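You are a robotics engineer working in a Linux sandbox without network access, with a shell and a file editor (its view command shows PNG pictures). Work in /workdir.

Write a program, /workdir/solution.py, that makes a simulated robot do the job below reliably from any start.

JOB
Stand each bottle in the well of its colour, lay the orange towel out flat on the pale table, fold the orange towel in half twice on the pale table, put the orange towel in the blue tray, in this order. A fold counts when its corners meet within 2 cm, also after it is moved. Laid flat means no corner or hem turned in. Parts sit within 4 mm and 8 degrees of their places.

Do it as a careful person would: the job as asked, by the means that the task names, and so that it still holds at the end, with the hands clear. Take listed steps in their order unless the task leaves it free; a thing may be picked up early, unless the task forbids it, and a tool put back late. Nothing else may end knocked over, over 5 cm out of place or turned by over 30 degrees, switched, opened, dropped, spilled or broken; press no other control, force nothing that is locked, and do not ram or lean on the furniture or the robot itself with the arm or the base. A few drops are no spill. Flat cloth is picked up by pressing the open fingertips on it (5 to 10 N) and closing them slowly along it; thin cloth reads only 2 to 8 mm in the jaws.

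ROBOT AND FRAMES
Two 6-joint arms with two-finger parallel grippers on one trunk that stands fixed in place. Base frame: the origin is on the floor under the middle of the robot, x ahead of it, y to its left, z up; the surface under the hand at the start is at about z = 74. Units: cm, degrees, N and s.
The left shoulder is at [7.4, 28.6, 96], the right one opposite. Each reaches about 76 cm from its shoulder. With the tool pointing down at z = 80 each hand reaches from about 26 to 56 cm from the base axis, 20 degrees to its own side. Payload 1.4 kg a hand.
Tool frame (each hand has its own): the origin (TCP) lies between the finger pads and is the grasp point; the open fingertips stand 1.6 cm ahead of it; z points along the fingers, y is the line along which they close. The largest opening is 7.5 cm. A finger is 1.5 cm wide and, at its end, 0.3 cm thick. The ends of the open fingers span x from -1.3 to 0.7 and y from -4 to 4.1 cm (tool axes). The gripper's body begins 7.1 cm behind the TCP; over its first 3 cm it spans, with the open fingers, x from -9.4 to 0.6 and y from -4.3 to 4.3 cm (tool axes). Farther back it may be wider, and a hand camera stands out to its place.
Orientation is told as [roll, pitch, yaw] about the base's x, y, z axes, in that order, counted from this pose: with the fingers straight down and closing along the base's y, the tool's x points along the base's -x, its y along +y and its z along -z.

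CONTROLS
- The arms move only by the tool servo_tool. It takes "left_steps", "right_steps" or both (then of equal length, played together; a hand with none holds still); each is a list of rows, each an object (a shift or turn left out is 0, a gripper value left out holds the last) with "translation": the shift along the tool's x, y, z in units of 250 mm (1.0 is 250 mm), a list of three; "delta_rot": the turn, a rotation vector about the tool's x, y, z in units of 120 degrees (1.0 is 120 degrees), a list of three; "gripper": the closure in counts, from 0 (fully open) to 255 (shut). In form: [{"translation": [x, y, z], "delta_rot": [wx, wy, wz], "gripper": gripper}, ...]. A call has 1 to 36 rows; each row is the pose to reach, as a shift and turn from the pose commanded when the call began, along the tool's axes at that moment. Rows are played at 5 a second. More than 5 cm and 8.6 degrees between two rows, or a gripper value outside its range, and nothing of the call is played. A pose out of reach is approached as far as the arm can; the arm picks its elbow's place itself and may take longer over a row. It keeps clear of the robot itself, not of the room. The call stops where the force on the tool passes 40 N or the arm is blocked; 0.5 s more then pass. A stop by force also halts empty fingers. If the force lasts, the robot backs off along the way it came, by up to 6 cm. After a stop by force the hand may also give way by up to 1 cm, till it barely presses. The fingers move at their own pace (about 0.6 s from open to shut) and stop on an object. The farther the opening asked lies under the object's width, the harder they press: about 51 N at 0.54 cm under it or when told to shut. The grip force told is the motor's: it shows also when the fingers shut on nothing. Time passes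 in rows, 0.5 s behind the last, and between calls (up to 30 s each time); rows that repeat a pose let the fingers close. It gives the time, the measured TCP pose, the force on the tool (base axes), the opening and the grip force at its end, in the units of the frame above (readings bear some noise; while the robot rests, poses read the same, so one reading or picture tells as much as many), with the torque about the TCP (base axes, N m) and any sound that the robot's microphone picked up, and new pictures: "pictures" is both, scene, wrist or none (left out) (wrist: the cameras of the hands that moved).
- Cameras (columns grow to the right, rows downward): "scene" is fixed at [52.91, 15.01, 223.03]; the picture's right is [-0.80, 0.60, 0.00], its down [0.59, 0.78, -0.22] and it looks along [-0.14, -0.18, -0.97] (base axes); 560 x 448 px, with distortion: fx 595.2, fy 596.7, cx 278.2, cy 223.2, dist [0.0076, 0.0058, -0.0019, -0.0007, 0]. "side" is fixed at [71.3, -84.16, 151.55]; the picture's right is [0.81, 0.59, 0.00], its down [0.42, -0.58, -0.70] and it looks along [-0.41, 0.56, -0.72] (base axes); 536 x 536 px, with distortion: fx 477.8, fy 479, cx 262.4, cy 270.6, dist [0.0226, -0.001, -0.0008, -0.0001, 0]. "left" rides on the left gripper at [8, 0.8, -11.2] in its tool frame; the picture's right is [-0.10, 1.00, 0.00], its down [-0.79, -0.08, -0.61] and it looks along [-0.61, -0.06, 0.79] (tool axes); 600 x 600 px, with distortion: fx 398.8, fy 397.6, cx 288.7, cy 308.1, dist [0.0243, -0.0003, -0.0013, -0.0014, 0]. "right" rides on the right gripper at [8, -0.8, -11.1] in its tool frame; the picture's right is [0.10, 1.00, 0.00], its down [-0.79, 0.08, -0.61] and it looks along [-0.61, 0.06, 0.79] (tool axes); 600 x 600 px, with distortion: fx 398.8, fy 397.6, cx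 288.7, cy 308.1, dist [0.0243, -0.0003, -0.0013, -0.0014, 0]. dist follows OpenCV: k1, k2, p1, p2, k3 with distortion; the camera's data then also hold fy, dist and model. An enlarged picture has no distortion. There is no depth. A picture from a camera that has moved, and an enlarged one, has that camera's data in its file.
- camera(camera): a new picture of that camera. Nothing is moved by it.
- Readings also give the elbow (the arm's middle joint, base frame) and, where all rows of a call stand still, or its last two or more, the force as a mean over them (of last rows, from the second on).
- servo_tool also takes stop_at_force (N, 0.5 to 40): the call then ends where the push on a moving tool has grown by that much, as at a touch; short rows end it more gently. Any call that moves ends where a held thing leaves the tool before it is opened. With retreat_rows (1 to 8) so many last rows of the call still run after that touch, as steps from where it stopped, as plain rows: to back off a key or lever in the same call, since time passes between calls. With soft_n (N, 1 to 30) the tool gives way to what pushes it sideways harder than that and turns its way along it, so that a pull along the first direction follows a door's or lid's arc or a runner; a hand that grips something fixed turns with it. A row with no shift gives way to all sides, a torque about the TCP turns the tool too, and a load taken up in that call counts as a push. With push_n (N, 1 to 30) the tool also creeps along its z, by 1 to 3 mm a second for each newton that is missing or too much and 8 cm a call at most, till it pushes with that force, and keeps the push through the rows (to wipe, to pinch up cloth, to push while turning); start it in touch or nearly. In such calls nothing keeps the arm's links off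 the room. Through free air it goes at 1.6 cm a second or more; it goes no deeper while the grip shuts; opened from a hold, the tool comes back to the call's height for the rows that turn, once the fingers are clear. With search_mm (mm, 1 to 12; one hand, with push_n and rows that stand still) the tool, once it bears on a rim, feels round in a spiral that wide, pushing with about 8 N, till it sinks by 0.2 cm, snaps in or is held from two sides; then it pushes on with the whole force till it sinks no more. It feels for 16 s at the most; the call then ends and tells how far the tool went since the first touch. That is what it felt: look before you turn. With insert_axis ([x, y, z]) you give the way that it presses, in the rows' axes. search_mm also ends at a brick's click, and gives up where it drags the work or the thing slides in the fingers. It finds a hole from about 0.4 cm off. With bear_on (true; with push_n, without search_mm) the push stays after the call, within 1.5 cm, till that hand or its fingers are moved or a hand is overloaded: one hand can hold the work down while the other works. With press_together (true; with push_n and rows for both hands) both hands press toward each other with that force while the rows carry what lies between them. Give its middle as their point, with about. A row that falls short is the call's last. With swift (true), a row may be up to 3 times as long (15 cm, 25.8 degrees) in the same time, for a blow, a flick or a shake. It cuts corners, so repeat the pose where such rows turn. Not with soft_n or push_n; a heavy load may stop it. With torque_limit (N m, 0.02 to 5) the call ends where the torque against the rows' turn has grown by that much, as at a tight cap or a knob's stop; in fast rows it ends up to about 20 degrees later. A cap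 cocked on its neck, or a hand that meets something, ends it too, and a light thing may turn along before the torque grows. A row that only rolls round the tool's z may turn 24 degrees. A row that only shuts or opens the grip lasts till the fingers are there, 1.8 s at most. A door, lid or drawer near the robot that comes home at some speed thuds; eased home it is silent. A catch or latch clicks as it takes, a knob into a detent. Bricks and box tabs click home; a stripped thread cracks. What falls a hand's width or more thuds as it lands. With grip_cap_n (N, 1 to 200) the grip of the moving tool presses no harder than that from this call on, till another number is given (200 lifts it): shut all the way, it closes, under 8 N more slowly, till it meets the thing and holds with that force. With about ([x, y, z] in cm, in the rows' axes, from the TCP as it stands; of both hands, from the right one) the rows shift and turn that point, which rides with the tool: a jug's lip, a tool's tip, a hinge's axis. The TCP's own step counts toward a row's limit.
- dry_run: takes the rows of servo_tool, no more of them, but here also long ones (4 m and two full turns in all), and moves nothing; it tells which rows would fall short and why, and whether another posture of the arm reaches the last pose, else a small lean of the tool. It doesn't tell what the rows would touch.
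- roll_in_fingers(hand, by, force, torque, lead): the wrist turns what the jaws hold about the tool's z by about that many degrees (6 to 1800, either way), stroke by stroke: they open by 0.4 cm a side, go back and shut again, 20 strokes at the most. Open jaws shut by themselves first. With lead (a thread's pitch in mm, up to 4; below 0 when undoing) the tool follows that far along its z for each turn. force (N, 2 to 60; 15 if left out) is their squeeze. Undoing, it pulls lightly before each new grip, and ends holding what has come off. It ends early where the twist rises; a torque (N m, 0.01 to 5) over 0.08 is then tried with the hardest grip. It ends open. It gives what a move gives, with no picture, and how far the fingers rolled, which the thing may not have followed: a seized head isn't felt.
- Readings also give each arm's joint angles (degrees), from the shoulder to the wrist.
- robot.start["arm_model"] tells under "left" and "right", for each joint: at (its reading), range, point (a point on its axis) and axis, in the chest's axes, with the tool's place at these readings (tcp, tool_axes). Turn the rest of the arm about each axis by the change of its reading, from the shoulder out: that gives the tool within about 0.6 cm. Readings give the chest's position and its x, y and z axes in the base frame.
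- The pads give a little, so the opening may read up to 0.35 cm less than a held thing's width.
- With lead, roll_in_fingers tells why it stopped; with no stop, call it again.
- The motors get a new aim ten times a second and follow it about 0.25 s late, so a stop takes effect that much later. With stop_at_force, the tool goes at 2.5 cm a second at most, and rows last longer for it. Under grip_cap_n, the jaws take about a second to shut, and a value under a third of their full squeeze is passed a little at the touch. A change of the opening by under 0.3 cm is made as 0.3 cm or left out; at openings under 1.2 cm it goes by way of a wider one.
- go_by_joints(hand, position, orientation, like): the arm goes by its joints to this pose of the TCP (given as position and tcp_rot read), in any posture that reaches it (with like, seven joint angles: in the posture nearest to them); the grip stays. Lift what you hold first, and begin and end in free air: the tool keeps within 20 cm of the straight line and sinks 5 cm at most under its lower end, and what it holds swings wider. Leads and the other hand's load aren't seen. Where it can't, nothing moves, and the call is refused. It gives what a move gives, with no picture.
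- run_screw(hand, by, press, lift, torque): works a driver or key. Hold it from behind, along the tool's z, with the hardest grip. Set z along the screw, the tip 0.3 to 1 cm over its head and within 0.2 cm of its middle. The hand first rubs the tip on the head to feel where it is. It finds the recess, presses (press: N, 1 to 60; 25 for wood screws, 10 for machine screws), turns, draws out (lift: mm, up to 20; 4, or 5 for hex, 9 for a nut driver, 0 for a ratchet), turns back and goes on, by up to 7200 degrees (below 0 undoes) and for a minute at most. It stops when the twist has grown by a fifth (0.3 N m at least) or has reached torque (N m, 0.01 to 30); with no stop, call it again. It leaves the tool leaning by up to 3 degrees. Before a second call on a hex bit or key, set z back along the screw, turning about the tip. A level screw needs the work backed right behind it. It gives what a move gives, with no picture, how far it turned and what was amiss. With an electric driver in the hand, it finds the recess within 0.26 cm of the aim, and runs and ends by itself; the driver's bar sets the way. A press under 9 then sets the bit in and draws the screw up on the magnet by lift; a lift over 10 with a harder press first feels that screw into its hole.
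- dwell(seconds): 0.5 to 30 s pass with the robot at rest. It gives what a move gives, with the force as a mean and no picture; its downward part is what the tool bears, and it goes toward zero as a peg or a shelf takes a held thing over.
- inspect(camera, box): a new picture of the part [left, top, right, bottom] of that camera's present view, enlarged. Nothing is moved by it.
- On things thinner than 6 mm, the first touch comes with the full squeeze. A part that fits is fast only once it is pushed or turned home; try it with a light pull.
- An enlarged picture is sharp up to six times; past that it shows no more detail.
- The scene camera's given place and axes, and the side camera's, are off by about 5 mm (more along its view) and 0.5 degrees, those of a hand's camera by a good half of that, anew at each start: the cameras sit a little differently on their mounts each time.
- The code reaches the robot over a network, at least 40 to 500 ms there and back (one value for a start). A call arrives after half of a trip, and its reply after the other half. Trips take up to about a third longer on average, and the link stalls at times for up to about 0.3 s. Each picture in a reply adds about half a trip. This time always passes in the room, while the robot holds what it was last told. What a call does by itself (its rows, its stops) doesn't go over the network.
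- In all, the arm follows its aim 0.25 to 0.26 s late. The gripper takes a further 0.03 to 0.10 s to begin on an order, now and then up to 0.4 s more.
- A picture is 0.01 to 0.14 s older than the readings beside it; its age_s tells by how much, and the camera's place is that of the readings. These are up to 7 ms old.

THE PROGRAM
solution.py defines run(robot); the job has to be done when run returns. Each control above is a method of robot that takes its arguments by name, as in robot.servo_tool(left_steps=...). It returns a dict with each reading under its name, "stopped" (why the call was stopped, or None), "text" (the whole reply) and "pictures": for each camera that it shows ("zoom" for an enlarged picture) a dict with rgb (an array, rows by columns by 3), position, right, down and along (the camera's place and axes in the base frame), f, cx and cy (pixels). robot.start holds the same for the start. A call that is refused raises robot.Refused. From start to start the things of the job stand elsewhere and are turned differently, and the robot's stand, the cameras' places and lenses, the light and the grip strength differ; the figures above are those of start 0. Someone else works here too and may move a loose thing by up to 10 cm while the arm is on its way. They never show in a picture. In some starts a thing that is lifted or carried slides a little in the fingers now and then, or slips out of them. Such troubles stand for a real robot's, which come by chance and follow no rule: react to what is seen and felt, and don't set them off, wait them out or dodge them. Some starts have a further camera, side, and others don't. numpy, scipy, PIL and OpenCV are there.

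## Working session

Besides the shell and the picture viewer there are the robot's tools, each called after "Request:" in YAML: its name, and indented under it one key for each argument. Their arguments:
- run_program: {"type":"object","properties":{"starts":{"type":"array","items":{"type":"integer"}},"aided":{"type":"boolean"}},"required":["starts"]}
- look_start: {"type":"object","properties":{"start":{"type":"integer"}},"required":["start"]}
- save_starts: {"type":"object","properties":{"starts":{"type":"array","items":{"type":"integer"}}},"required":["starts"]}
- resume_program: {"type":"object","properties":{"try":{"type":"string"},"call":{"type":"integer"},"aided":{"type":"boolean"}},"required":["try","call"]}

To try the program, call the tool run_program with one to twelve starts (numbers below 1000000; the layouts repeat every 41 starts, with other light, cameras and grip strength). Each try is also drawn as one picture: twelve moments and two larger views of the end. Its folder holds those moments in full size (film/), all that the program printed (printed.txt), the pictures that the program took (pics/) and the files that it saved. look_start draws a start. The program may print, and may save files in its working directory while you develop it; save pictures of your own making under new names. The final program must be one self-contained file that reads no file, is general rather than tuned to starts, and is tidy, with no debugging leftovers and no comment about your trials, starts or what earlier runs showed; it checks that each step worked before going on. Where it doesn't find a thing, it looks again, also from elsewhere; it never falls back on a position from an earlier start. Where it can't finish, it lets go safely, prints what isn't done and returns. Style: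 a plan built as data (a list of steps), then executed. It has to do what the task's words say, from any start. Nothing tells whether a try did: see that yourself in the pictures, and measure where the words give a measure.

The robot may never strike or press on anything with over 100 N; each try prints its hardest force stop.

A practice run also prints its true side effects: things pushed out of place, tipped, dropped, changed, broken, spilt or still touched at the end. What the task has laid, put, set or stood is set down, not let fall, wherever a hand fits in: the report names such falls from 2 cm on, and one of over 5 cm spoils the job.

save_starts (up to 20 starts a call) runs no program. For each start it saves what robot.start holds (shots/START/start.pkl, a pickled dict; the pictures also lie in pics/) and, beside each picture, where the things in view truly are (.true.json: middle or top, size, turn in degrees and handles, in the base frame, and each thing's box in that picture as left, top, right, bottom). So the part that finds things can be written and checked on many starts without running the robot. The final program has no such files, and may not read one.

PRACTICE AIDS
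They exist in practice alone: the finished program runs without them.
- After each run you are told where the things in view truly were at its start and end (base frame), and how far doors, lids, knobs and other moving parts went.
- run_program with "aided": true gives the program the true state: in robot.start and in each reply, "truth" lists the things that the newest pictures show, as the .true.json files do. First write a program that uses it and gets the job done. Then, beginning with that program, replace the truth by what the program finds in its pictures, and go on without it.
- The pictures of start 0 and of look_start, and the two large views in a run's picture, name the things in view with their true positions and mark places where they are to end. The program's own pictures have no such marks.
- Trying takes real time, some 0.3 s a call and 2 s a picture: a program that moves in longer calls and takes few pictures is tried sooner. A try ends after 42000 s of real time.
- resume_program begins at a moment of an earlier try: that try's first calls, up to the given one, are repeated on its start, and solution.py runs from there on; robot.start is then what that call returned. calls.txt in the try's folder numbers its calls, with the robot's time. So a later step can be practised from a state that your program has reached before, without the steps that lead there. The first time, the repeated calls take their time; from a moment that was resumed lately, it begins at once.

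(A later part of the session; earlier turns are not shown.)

View /workdir/viz/a.jpg

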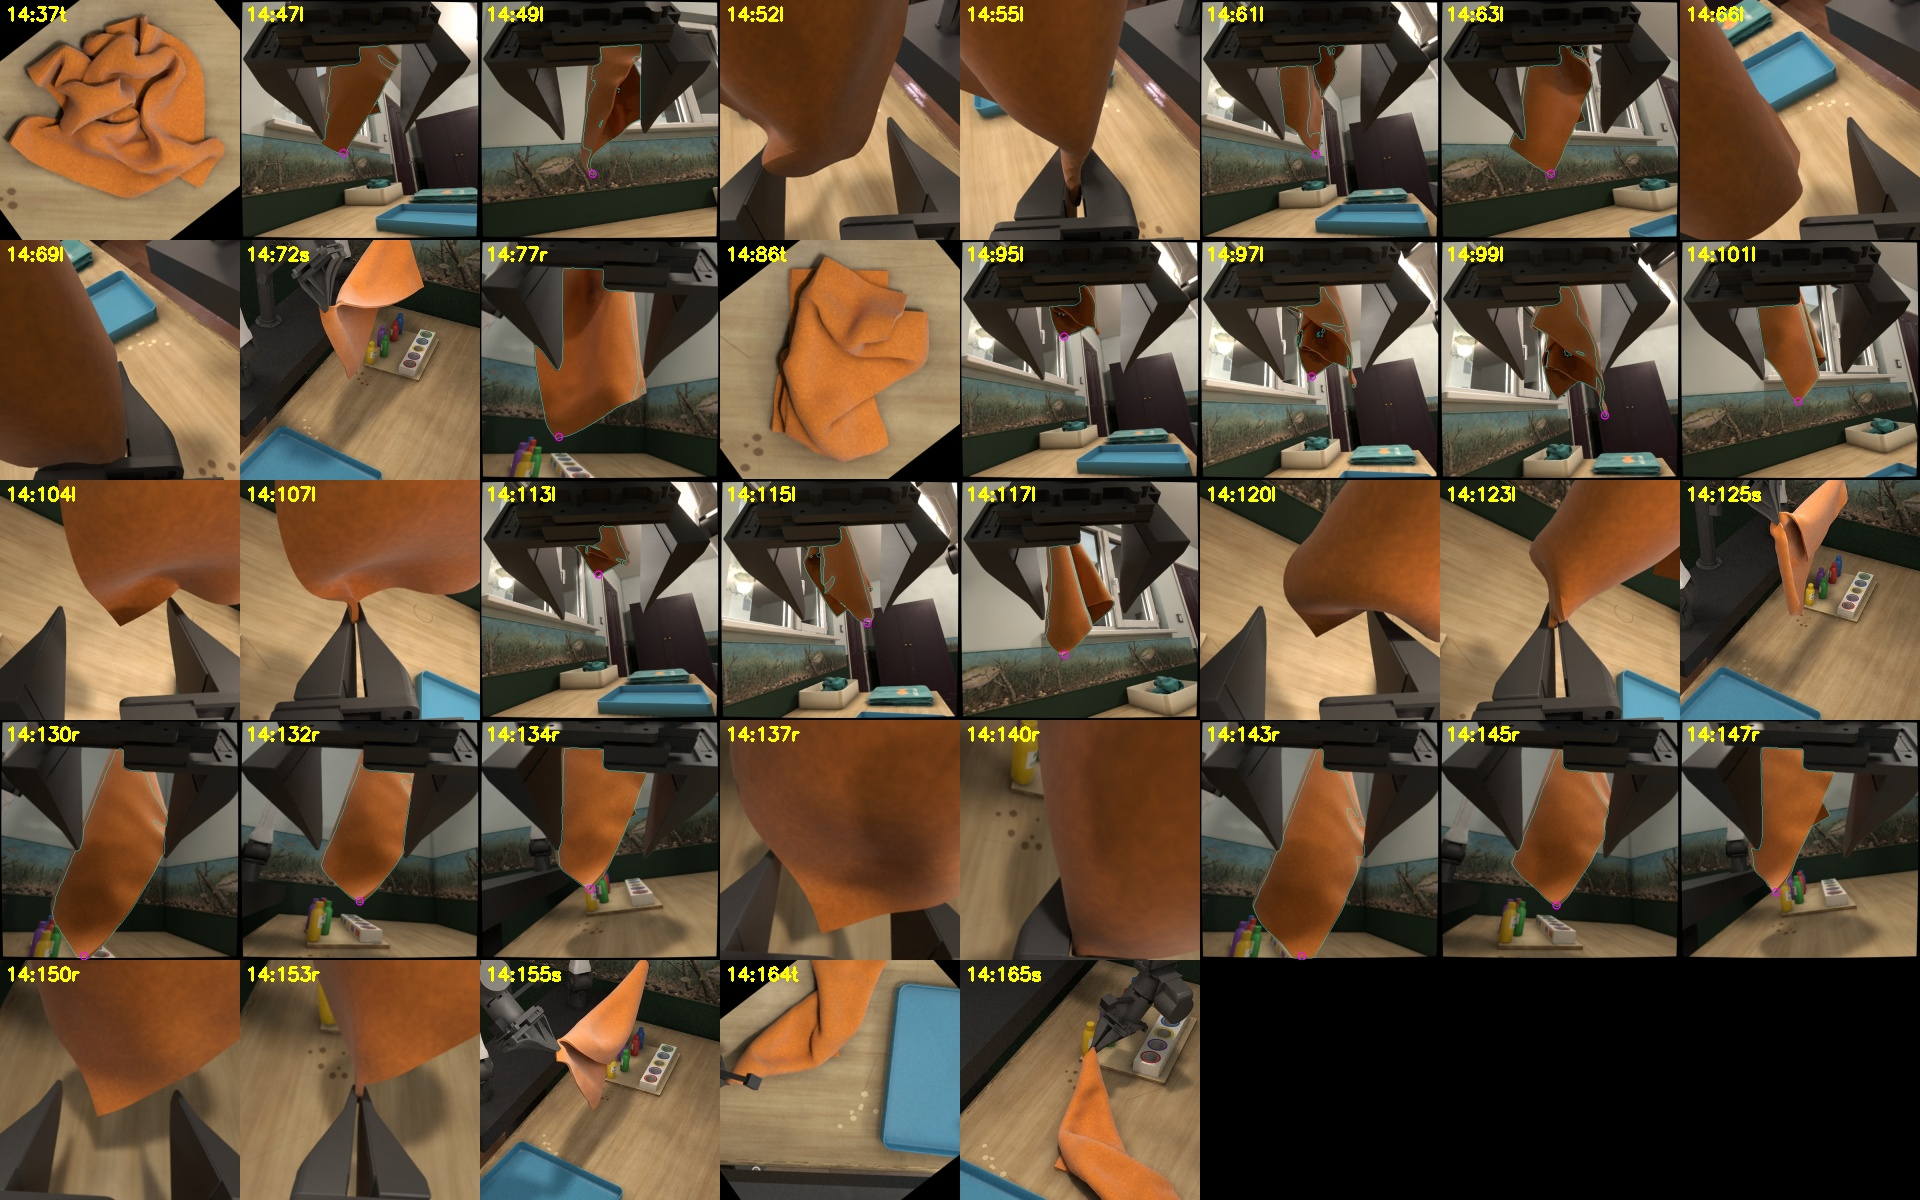

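```bash
cd /workdir; cat runs/06[01]*/log.txt | grep -oE " w [-0-9.]+" | awk '{print $2}' | awk '$1<0.2' | sort -n | uniq -c | tr '\n' ';'; echo; grep -n -B3 -A3 "MISHAP the left" runs/061_start14/log.txt | cut -c1-250; grep -h "holds no cloth" runs/0[56]*/log.txt -B1 | cut -c1-200 | grep " mv" | grep -oE " w [-0-9.]+.*" | cut -c1-100
```

```text
    253 0.0;      1 0.06;      2 0.09;      1 0.1;      1 0.12;      4 0.14;      1 0.16;      1 0.17;     16 0.18;
74-[55 91s]   carry [('l', array([ 38.2 ,   5.55, 118.74]), array([-15., -15., -15.])), ('r', array([ 35.34, -35.36, 118.74]), array([-15., -15.,  -0.]))] 0.72
75-[56 94s]    mv l tip [ 38.34   5.41 118.43] err [ 0.15 -0.13 -0.29] 0.91 F [-0.3 -0.1 -2. ] w 0.12   
76-[56 94s]    mv r tip [ 34.99 -35.47 119.27] err [-0.35 -0.13  0.54] 0.85 F [-0.4 -0.8  1.6] w 0.36   
77:[56 94s] MISHAP the left hand holds no cloth
78-[57 96s]    mv l tip [ 38.35   5.49 118.62] err [ 0.15 -0.05 -0.13] 0.26 F [ 1.2 -0.9  1. ] w 7.5   
79-[58 101s]    mv l tip [ 22.33  28.33 143.82] err [ 0.13  0.03 -0.09] 0.33 F [ 0.9 -0.4  0.7] w 7.5   
80-[58 101s]   carry [('r', array([ 37.77,  -8.68, 130.1 ]), array([ 30., -15.,  15.]))] 0.61
--
157-[107 202s]   carry [('l', array([ 37.88,   0.94, 123.27]), array([ 30., -45., -30.])), ('r', array([ 35.66, -30.75, 123.27]), array([-15., -30.,  -0.]))] 3.36
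158-[108 209s]    mv l tip [ 37.71   0.64 123.14] err [-0.14 -0.27 -0.13] 1.11 F [ 1.1 -3.6  2.8] w 0.09   
159-[108 209s]    mv r tip [ 35.69 -30.48 123.42] err [0.02 0.25 0.17] 1.16 F [-0.8  1.4 -3.4] w 0.44   
160:[108 209s] MISHAP the left hand holds no cloth
161-[109 210s]    mv l tip [ 37.89   0.9  123.39] err [ 0.02 -0.03  0.11] 0.1 F [ 0.6 -1.9  1.2] w 7.47   
162-[110 217s]    mv l tip [ 22.06  28.36 143.65] err [-0.13  0.05 -0.26] 0.21 F [-1.2 -1.3  1.1] w 7.47   
163-[110 217s]   carry [('r', array([ 37.77,  -8.68, 132.18]), array([ 15., -30.,  15.]))] 0.52
 w 0.0   ['stops so far: 1, the hardest at 46 N']
 w 0.55   ['stops so far: 1, the hardest at 46 N']
 w 0.47   
 w 0.0   
 w 0.0   
 w 0.0   
 w 0.5   
 w 0.0   
 w 0.1   
 w 0.36   
 w 0.44   
```

```bash
cd /workdir; python3 dev/s.py 061_start15,061_start17,061_start18 8 240 20 170 scene side
```

```text
40
```

View /workdir/viz/a.jpg

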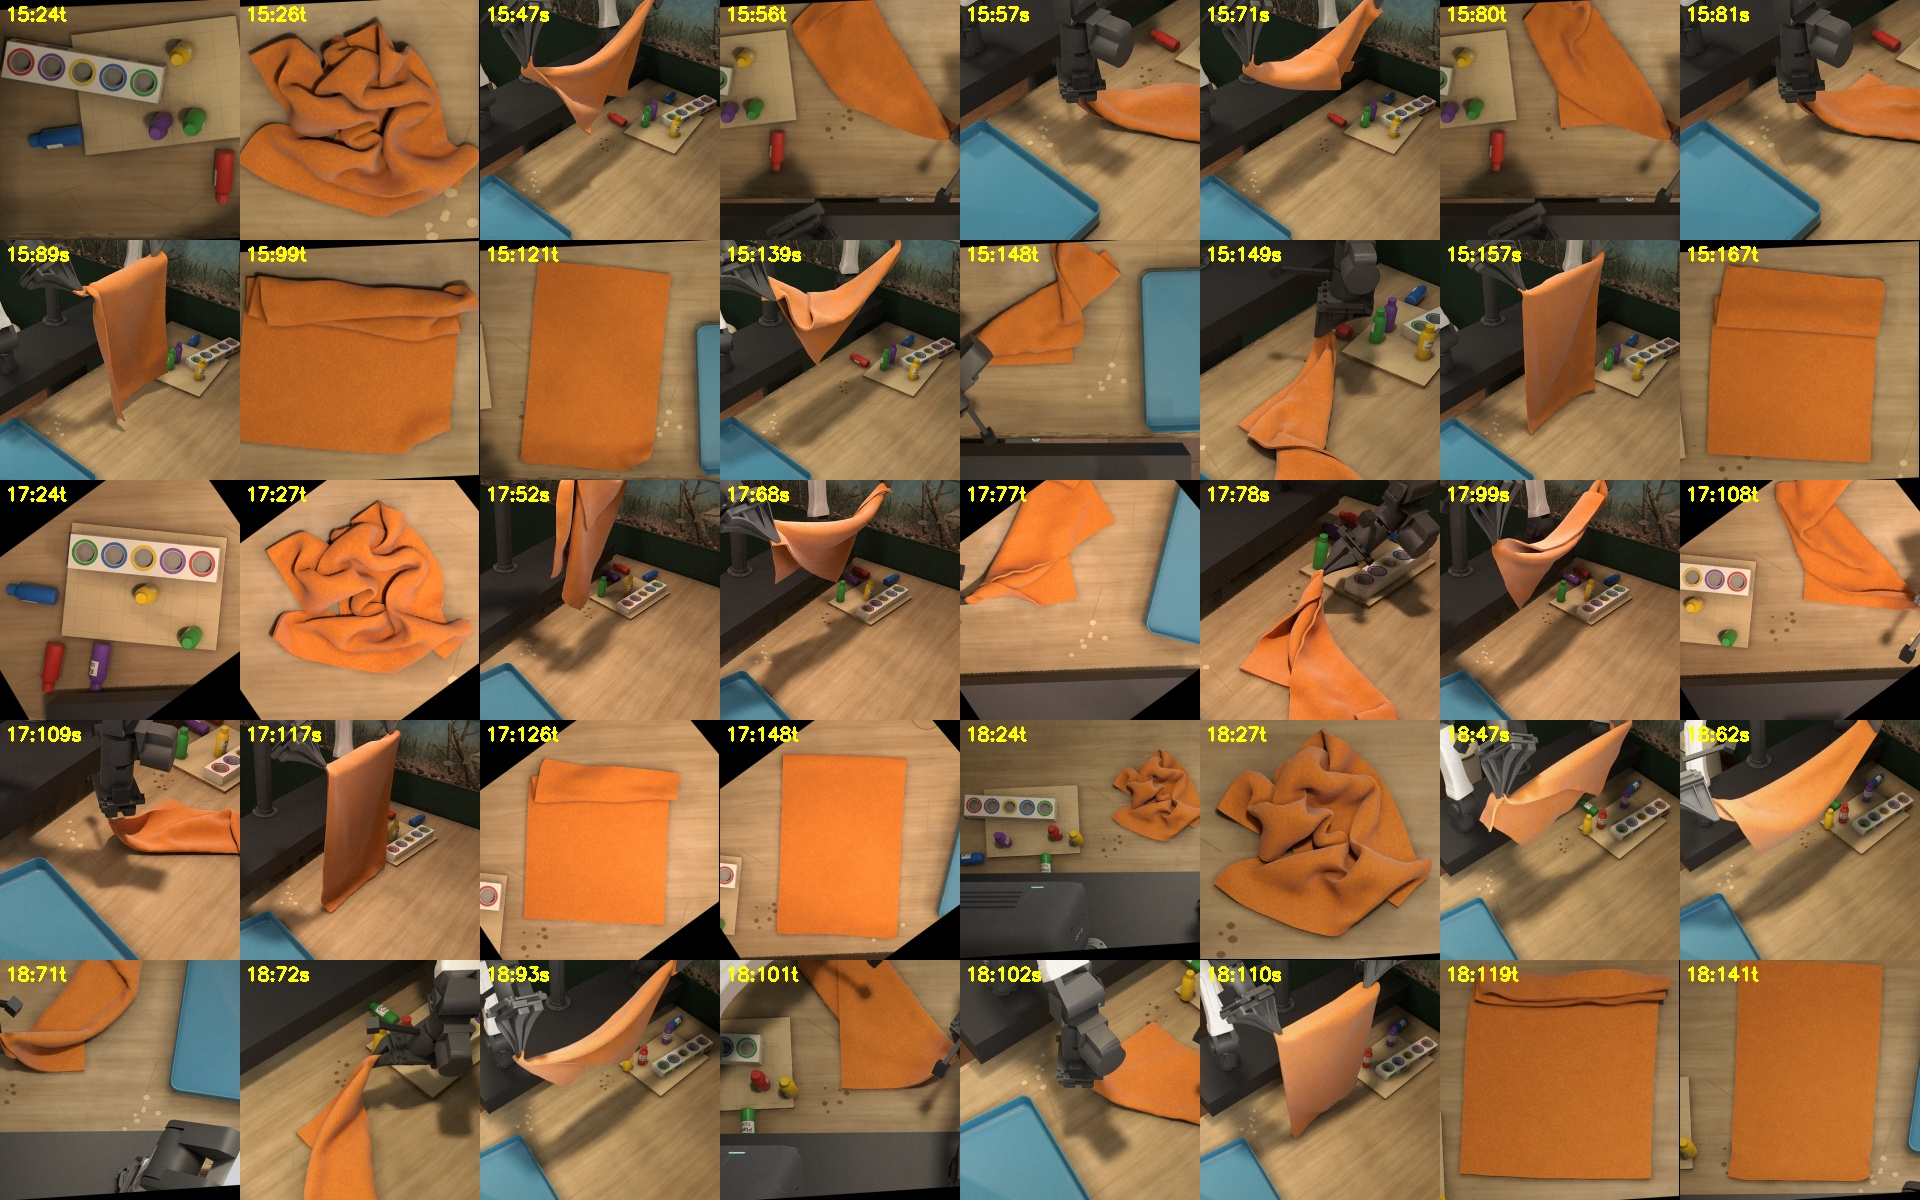

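```bash
cd /workdir; cat dev/v.py | head -40; cat > dev/y1.py <<'E'
import sys,os,re,glob;sys.path.insert(0,'/workdir/dev');os.chdir('/tmp')
from v import *
from sol import *
I=[];N=[]
for d in sorted(glob.glob('/workdir/runs/061*')):
    r=os.path.basename(d);V=views(r);log=open(d+'/log.txt').read()
    for m in re.finditer(r'\[(\d+) \d+s\] tip (\w+) \[([^\]]+)\] (\S+) (\d\S*)',log):
        n=int(m[1]);p=np.array(m[3].split(),float);S=[v for v in V if v.n<=n and v.name=='scene'][-1]
        o=find_towel(S,lambda p:p[:,0]<0);C=find_corners(o);tip=p-4.3*heading(float(m[4]));c=min(C,key=lambda c:norm((c.point-tip)[:2]))
        nx=re.search(r'(caught|span) (\S+) (\S+)',log[m.end():])
        t=S.truth['orange towel'];tc=np.array(t['own_corners']);dd=norm((tc-c.point)[:,:2]).min()
        print(r,n,m[2],'flaw %.1f angle %.0f off %.1f true %.1f'%(c.flaw,c.angle,norm((c.point-tip)[:2]),dd),nx and nx[0])
        g=Grid.around(p,11,.06);im=S.from_above(S.rgb,g,75).copy()
        cv2.arrowedLine(im,tuple(g.pixel(p-6.2*heading(float(m[4]))).astype(int).tolist()),tuple(g.pixel(p).astype(int).tolist()),(0,0,255),2)
        I.append(im[::-1,::-1]);N.append(f'{r[9:]}:{n} {c.flaw:.1f} '+(nx[1][0]+(nx[2] if nx[1]=='caught' else nx[3]) if nx else ''))
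montage(I,8,'/workdir/viz/a.jpg',N,240)
E
python3 dev/y1.py
```

```text
#!/usr/bin/env python3
# v.py run cols size first last [name]: views from views.pkl
import sys,glob,cv2
sys.path.insert(0,'/workdir/dev')
from common import *
def views(run):
    import sol
    out=[]
    with open(f'/workdir/runs/{run}/views.pkl','rb') as f:
        while True:
            try: d=pickle.load(f)
            except EOFError: break
            v=sol.View(cv2.imdecode(d['jpg'],1),d['K'],sol.Pose(*d['pose']));v.balance=d['balance'];v.n=d['n'];v.name=d['name'];v.truth=d['truth'];v.tools={h:sol.Pose(*p) for h,p in d['tools'].items()};v.openings=d['openings'];out.append(v)
    return out
if __name__=='__main__':
    a=sys.argv;V=[v for v in views(a[1]) if int(a[4])<=v.n<=int(a[5]) and (len(a)<7 or v.name in a[6:])]
    montage([v.rgb for v in V],int(a[2]),'/workdir/viz/a.jpg',[v.n for v in V],int(a[3]));print(len(V))
061_start0 27 left flaw 0.5 angle 95 off 4.7 true 0.5 caught 31.47 0.22
061_start0 89 left flaw 2.0 angle 99 off 0.2 true 1.2 caught 32.69 0.26
061_start0 160 left flaw 1.0 angle 96 off 0.1 true 1.3 None
061_start1 27 right flaw 2.4 angle 106 off 0.1 true 0.4 caught 51.16 0.23
061_start1 58 left flaw 0.1 angle 91 off 0.1 true 0.5 span 17.73 26.44
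061_start10 26 right flaw 4.6 angle 106 off 0.1 true 0.7 caught 51.48 0.06
061_start10 68 left flaw 0.1 angle 92 off 0.0 true 0.2 span 20.09 26.8
061_start12 36 right flaw 4.8 angle 103 off 0.0 true 6.6 caught 41.07 0.32
061_start12 84 right flaw 11.2 angle 114 off 0.1 true 4.2 caught 25.58 0.0
061_start12 167 right flaw 0.1 angle 93 off 0.0 true 0.5 None
061_start13 27 right flaw 0.3 angle 95 off 0.0 true 0.3 caught 48.38 0.48
061_start13 59 left flaw 0.2 angle 91 off 0.0 true 0.2 span 18.0 26.71
061_start14 37 right flaw 9.8 angle 111 off 0.0 true 1.6 caught 44.58 0.14
061_start14 86 right flaw 1.9 angle 88 off 0.1 true 14.8 caught 34.53 0.16
061_start14 165 right flaw 35.0 angle 139 off 0.0 true 1.8 None
061_start15 26 right flaw 0.5 angle 84 off 2.5 true 0.5 caught 50.69 0.48
061_start15 81 left flaw 0.8 angle 91 off 0.1 true 3.3 span 18.6 25.8
061_start15 121 left flaw 1.1 angle 92 off 0.0 true 0.1 caught 47.29 0.22
061_start15 149 right flaw 8.3 angle 109 off 0.1 true 0.6 span 17 25.35
061_start17 27 right flaw 1.0 angle 77 off 0.1 true 3.7 caught 27.75 0.3
061_start17 78 right flaw 0.0 angle 90 off 0.0 true 1.7 caught 51.45 0.23
061_start17 109 left flaw 0.2 angle 90 off 0.1 true 0.9 span 18.12 27.48
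061_start18 27 right flaw 6.6 angle 54 off 0.1 true 6.1 caught 40.67 0.27
061_start18 72 right flaw 0.3 angle 94 off 0.0 true 0.3 caught 49.73 0.27
061_start18 102 left flaw 0.2 angle 92 off 0.0 true 0.2 span 17.89 25.0
061_start19 27 right flaw 0.8 angle 96 off 0.2 true 1.6 caught 50.16 0.29
061_start19 58 left flaw 0.1 angle 90 off 0.1 true 1.2 span 18.5 26.39
061_start2 27 right flaw 0.5 angle 92 off 0.0 true 1.2 caught 50.77 0.25
061_start2 58 left flaw 0.0 angle 90 off 0.1 true 1.4 span 19.06 26.6
061_start7 26 right flaw 0.4 angle 94 off 0.0 true 1.0 caught 49.79 0.25
061_start7 57 left flaw 0.1 angle 91 off 0.2 true 1.0 span 19.06 25.72
```

View /workdir/viz/a.jpg

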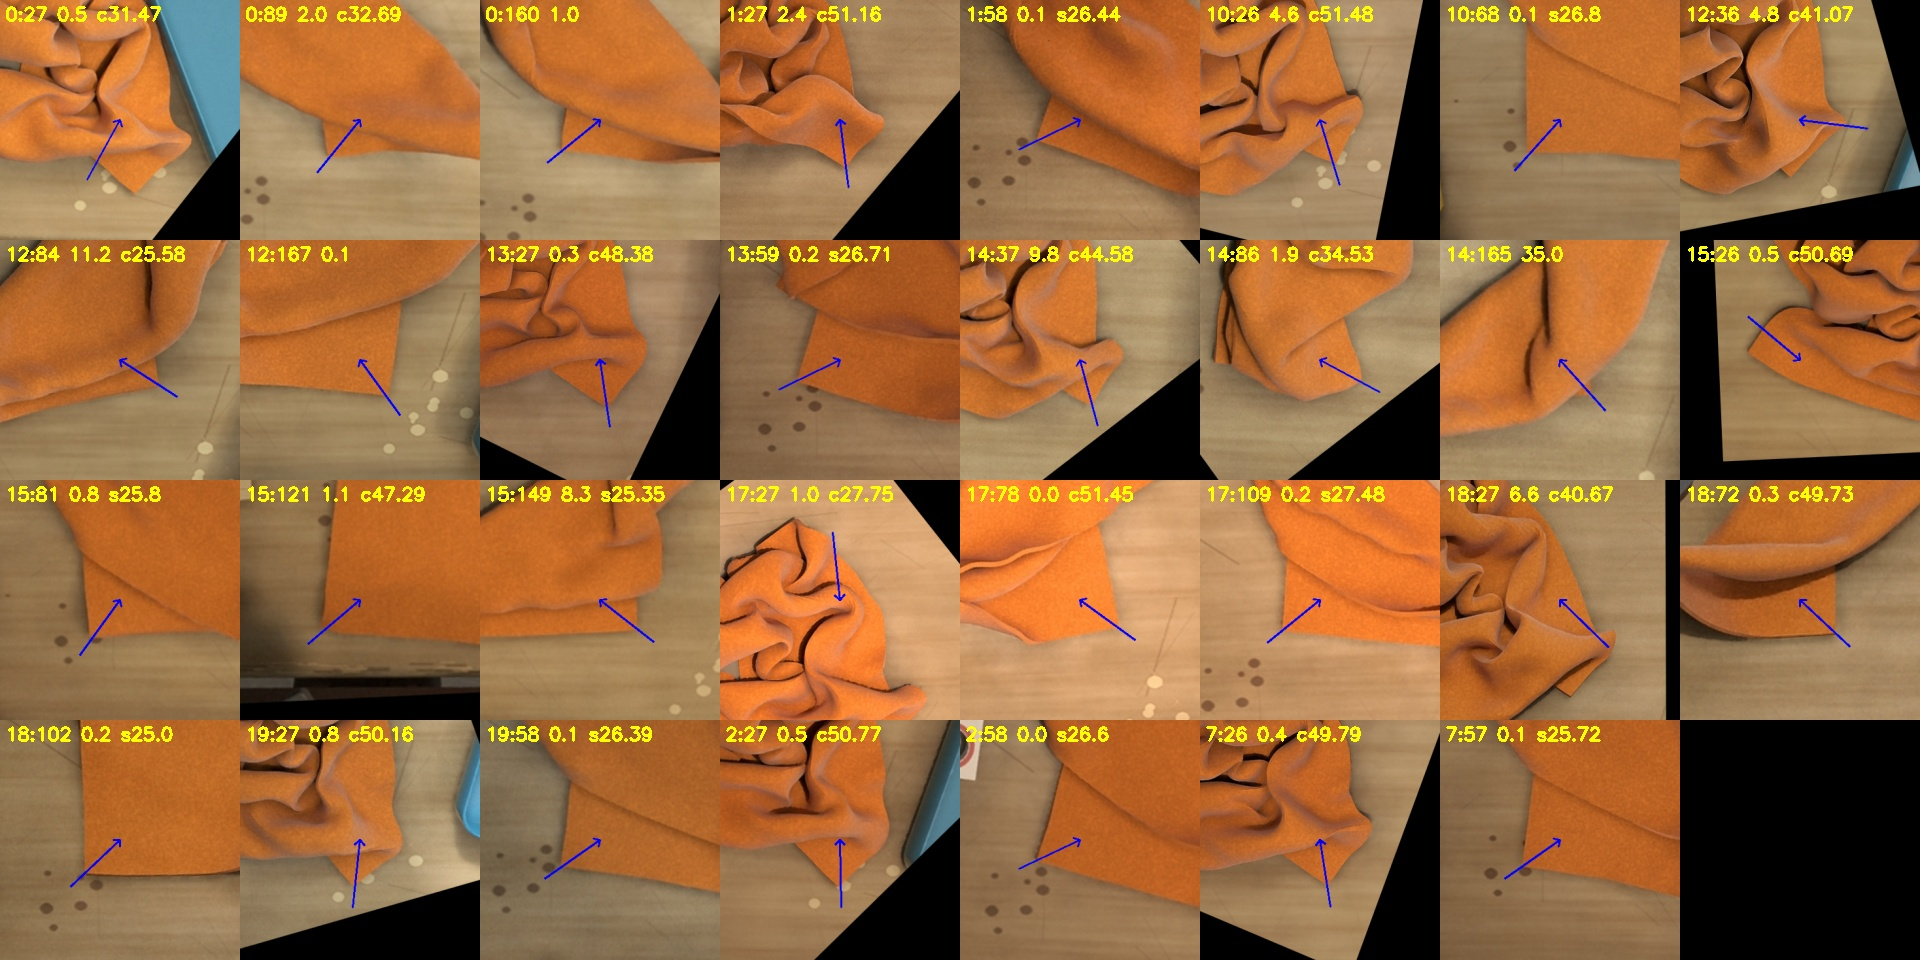

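```bash
cd /workdir; cp -r src src_bak062; cat dev/ed.py; cat dev/w1.py; cat dev/w.sh; cat dev/g.py
```

```text
import re
def sub(f,a,b):
    p='/workdir/src/'+f+'.py';s=open(p).read();assert s.count(a)==1,(f,a,s.count(a));open(p,'w').write(s.replace(a,b))
def fn(f,name,new):
    p='/workdir/src/'+f+'.py';s=open(p).read();m=re.search(r'^def %s\(.*?\n\n\n'%name,s,re.S|re.M);assert m,name
    open(p,'w').write(s[:m.start()]+(new.strip('\n')+'\n\n\n' if new else '')+s[m.end():])
# offline: towel motions with ideal perception
import sys,time,os; sys.path.insert(0,'/workdir/dev');os.chdir('/tmp')
from b1 import *
from v import views
def sheet(pose,l,w):
    r=placed(pose,rectangle(l,w));P=np.vstack([np.linspace(a,b,int(norm(a-b)*4),endpoint=False) for a,b in zip(r,np.roll(r,-1,0))]);return Outline(P,np.ones(len(P),bool))
v=[v for v in views('006_start7') if v.n==26][0];heap=find_towel(v,lambda P:P[:,0]<0)
S={}
sol.VERBOSE=os.environ.get("V")
sol.survey_towel=lambda rig,room,h=0:(raise_hands(rig,room.obstacles()),clear_view(rig,WORK_AREA.points(),room.obstacles()))
sol.confirm_towel=lambda *a:0;sol.survey_tray=lambda *a:0
sol.find_far_edge=lambda o,near,w:Pose(placed(near,[44 if w==TOWEL_WIDTH else 39 if near.R[0,0]<0 else 30,0,0]),near.R)
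sol.find_crease=lambda *a:np.zeros(2);sol.find_towel=lambda *a:room.towel
_carry=sol.carry
def carry2(rig,st,ob,*a,**k):
    if 'stop_at_force' in k:
        t,f=st[0];m=(t['left'].p+t['right'].p)/2;sp=next(S['spans']);st=[({h:Pose(m+unit(p.p-m)*sp/2,p.R) for h,p in t.items()},f)]
    _carry(rig,st,ob,*a,**k)
sol.carry=carry2
_sl=sol.slide_towel
def sl(rig,room,now,t,p,h):
    _sl(rig,room,now,t,p,h);room.towel=sheet(Pose(placed(lane,[16.3,0,0]),lane.R),44.8,29.3)
sol.slide_towel=sl
_catch=sol.catch_lowest
def catch2(*a): _catch(*a);S['L'].pop(0)
sol.catch_lowest=catch2
Rig.hand_view=lambda r,h:r.arms[h].camera_pose(r.arms[h].read,r.arms[h].errors)
sol.sight_lowest=lambda cam:(cam.p,unit(max((a.tip for a in rig.arms.values()),key=lambda p:p[2])-S['L'][0]*UP+(3+s%4)*heading(s*77)-cam.p))
_ex=sol.exchange_corner
def ex(rig,room,lane,yaws,hand): S['side']=HANDS[hand];r=_ex(rig,room,lane,yaws,hand);S['side']=0;return r
sol.exchange_corner=ex
_dbg=sol.dbg
def dbg2(*a):
    _dbg(*a)
    if a[0]=='MISHAP': out.append(str(a[1]))
sol.dbg=dbg2
Rig.look=lambda s,p:None
sol.PICS=False
for s in map(int,sys.argv[1:]) if sys.argv[1:] else range(30):
    room=true_room(s);room.bottles={c:room.over_well(c,-WELL_DEPTH) for c in COLOURS};F=Fake(s);rig=Rig(F)
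    room.tray=frame(room.tray.p,(bearing(room.tray.R[:,0])+90)%180-90);out=[];t0=time.time()
    def do(n,f):
        if os.environ.get('ONLY') and n not in os.environ['ONLY'].split(','): return
        try: sol.survey_towel(rig,room);f()
        except Trouble as e: out.append((n,str(e)))
    by=0 if spare_room(room)>3.6 else next((by for by in (3, 4.5, 6, 7.5, 9) if spare_room(room, by) > 4.3), 10)
    if by: do('push',lambda:push_tray(rig,room,by));room.tray=shifted(room.tray,-by*room.tray.R[:,1])
    gap,lane=plan_lane(room.obstacles())
    room.towel=heap._replace(points=heap.points-heap.points.mean(0)+at_height(common.truth(s)['orange towel']['centre'],74))
    def diamond(p,f): return sheet(frame(placed(lane,p)+7*heading(bearing(lane.R[:,0])+f),bearing(lane.R[:,0])+f+45),10,10)
    sol.find_towel=lambda *a:diamond([6+s%3*3,S['side']*(14-s%4*2),0],-45*S['side']) if S.get('side') else room.towel
    seq=iter([diamond([6+s%3*3,-14+s%4*2,0],45)]);S['spans']=iter([25]);S['L']=[50] if s%2 else [28+s%5*4,50,51]
    do('short',lambda:flatten_towel(rig,room))
    seq=iter([diamond([8,-12,0],45)]*2);S['spans']=iter([42,25]);S['L']=[30+s%5*3,44,50,49,50] if s%2 else [52,49]
    room.towel=sheet(frame(placed(lane,[36,-8,0]),30),20,20);room.laid=shake_out;do('far',lambda:flatten_towel(rig,room))
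    room.laid=None;seq=iter([])
    room.towel=sheet(Pose(placed(lane,[24,0,0]),lane.R),32,29.3)
    do('shake1',lambda:flatten_towel(rig,room))
    room.laid=shake_out;do('draw',lambda:flatten_towel(rig,room))
    room.towel=sheet(Pose(placed(lane,[20.2,0,0]),lane.R),44.8,29.8);do('fold1',lambda:halve_towel(rig,room))
    room.towel=sheet(Pose(placed(lane,[19,0,0]),lane.R),22.2,29.8);do('turn',lambda:turn_towel(rig,room))
    R=lane.R@turn('z',5)
    room.towel=sheet(Pose(placed(lane,[18.5,-0.5,0]),R),29.8,22.2);do('fold2',lambda:fold_towel(rig,room,SECOND_FOLD))
    room.towel=sheet(Pose(placed(lane,[26,0,0]),R),14.8,22.2);F.hold=1;room.packet_facing=0;do('put',lambda:put_in_tray(rig,room))
    if by: do('back',lambda:push_tray(rig,room,-by))
    print(s,by,'gap %.1f'%gap,lane.p[:2],bearing(lane.R[:,0]).round(),out,'%.0fs sim %.0fs cpu'%(F.t,time.time()-t0),flush=True)
#!/bin/bash
export OMP_NUM_THREADS=1 OPENBLAS_NUM_THREADS=1; cd /workdir
(python3 dev/w1.py $(seq 0 14) > /tmp/a.txt 2>&1 & python3 dev/w1.py $(seq 15 29) > /tmp/b.txt 2>&1; wait); cat /tmp/a.txt /tmp/b.txt | awk '/!!/{n++; if(n<=2)print; next}{if(n||$0!~/\[\]/)print;n=0}' | cut -c1-200
#!/usr/bin/env python3
# g.py RUNPREFIX: true corners, relative to the lowest, in the frame of the towel's own sides (a = out over the hems, b = out over the fold-2 open side)
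import sys,os,glob;sys.path.insert(0,'/workdir/dev');os.chdir('/tmp')
from v import *
from sol import *
def row(t):
    c=np.array(t['own_corners']);o=np.array(t['corners']);m=np.array(t['centre'])
    if not 0.2<t['lies_open']<0.6: return
    e=np.roll(o,-1,0)-o;e[:,2]=0
    ang=np.degrees(np.angle(np.sum(np.exp(4j*np.radians(bearing(e))))))/4
    dirs=heading(ang+90*np.arange(4));mid=c.mean(0)-m;mid[2]=0
    a=dirs[(dirs@mid).argmax()];b=np.cross(UP,a)
    f=lambda p,q:'(%5.1f %5.1f z%4.1f)'%((p-q)@a,(p-q)@b,p[2]-q[2])
    if t['lies_open']>0.4:
        P=sorted([sorted([c[0],c[3]],key=lambda p:p[2]),sorted([c[1],c[2]],key=lambda p:p[2])],key=lambda p:-p[0]@b)
        return 'half L '+f(P[0][1],P[0][0])+' R '+f(P[1][1],P[1][0])
    k=c[:,2].argmin();order=[k,3-k,(3-k)^1,k^1]
    d=lambda i,j:norm((c[order[i]]-c[order[j]])[:2])
    return 'quart '+' '.join(f(c[i],c[k]) for i in order[1:])+'  pairs 12 %.1f 34 %.1f 23 %.1f 14 %.1f | 13 %.1f 24 %.1f'%(d(0,1),d(2,3),d(1,2),d(0,3),d(0,2),d(1,3))
for d in sorted(glob.glob('/workdir/runs/'+sys.argv[1]+'*')):
    r=os.path.basename(d);print(r);last=None
    if not os.path.exists(d+'/views.pkl'): continue
    for v in views(r):
        t=v.truth.get('orange towel')
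        if t and v.name=='scene' and min(v.openings.values())>3:
            s=row(t)
            if s and s!=last: print('  ',v.n,s)
            last=s
```

```bash
cd /workdir; ls runs | tail -8; python3 dev/s.py 061_start19 6 320 156 200; grep -E "lay |scoop|spine" runs/061_start19/log.txt runs/062*/log.txt | cut -c1-160
```

```text
061_start14
061_start15
061_start17
061_start18
061_start19
061_start2
061_start7
062_start10
14
runs/061_start19/log.txt:[27 34s] STEP lay the towel out flat 1
runs/061_start19/log.txt:[76 137s] STEP lay the towel out flat 2
runs/061_start19/log.txt:[156 269s] spine 0.92 -99.54 [ 0.78 -0.36 -0.51]
runs/061_start19/log.txt:[163 279s] scoop 2.46 -90.0 -33.36 [ 0.39  0.87 -0.31]
runs/061_start19/log.txt:[183 314s] lay 0.0 50.0 -15.81
runs/062_start10/log.txt:[86 383s] spine 0.92 -99.16 [ 0.78 -0.36 -0.51]
runs/062_start10/log.txt:[93 395s] scoop 0.26 -90.0 -13.74 [ 0.15  0.94 -0.31]
runs/062_start10/log.txt:[116 434s] lay 2.4 60.0 -17.16
```

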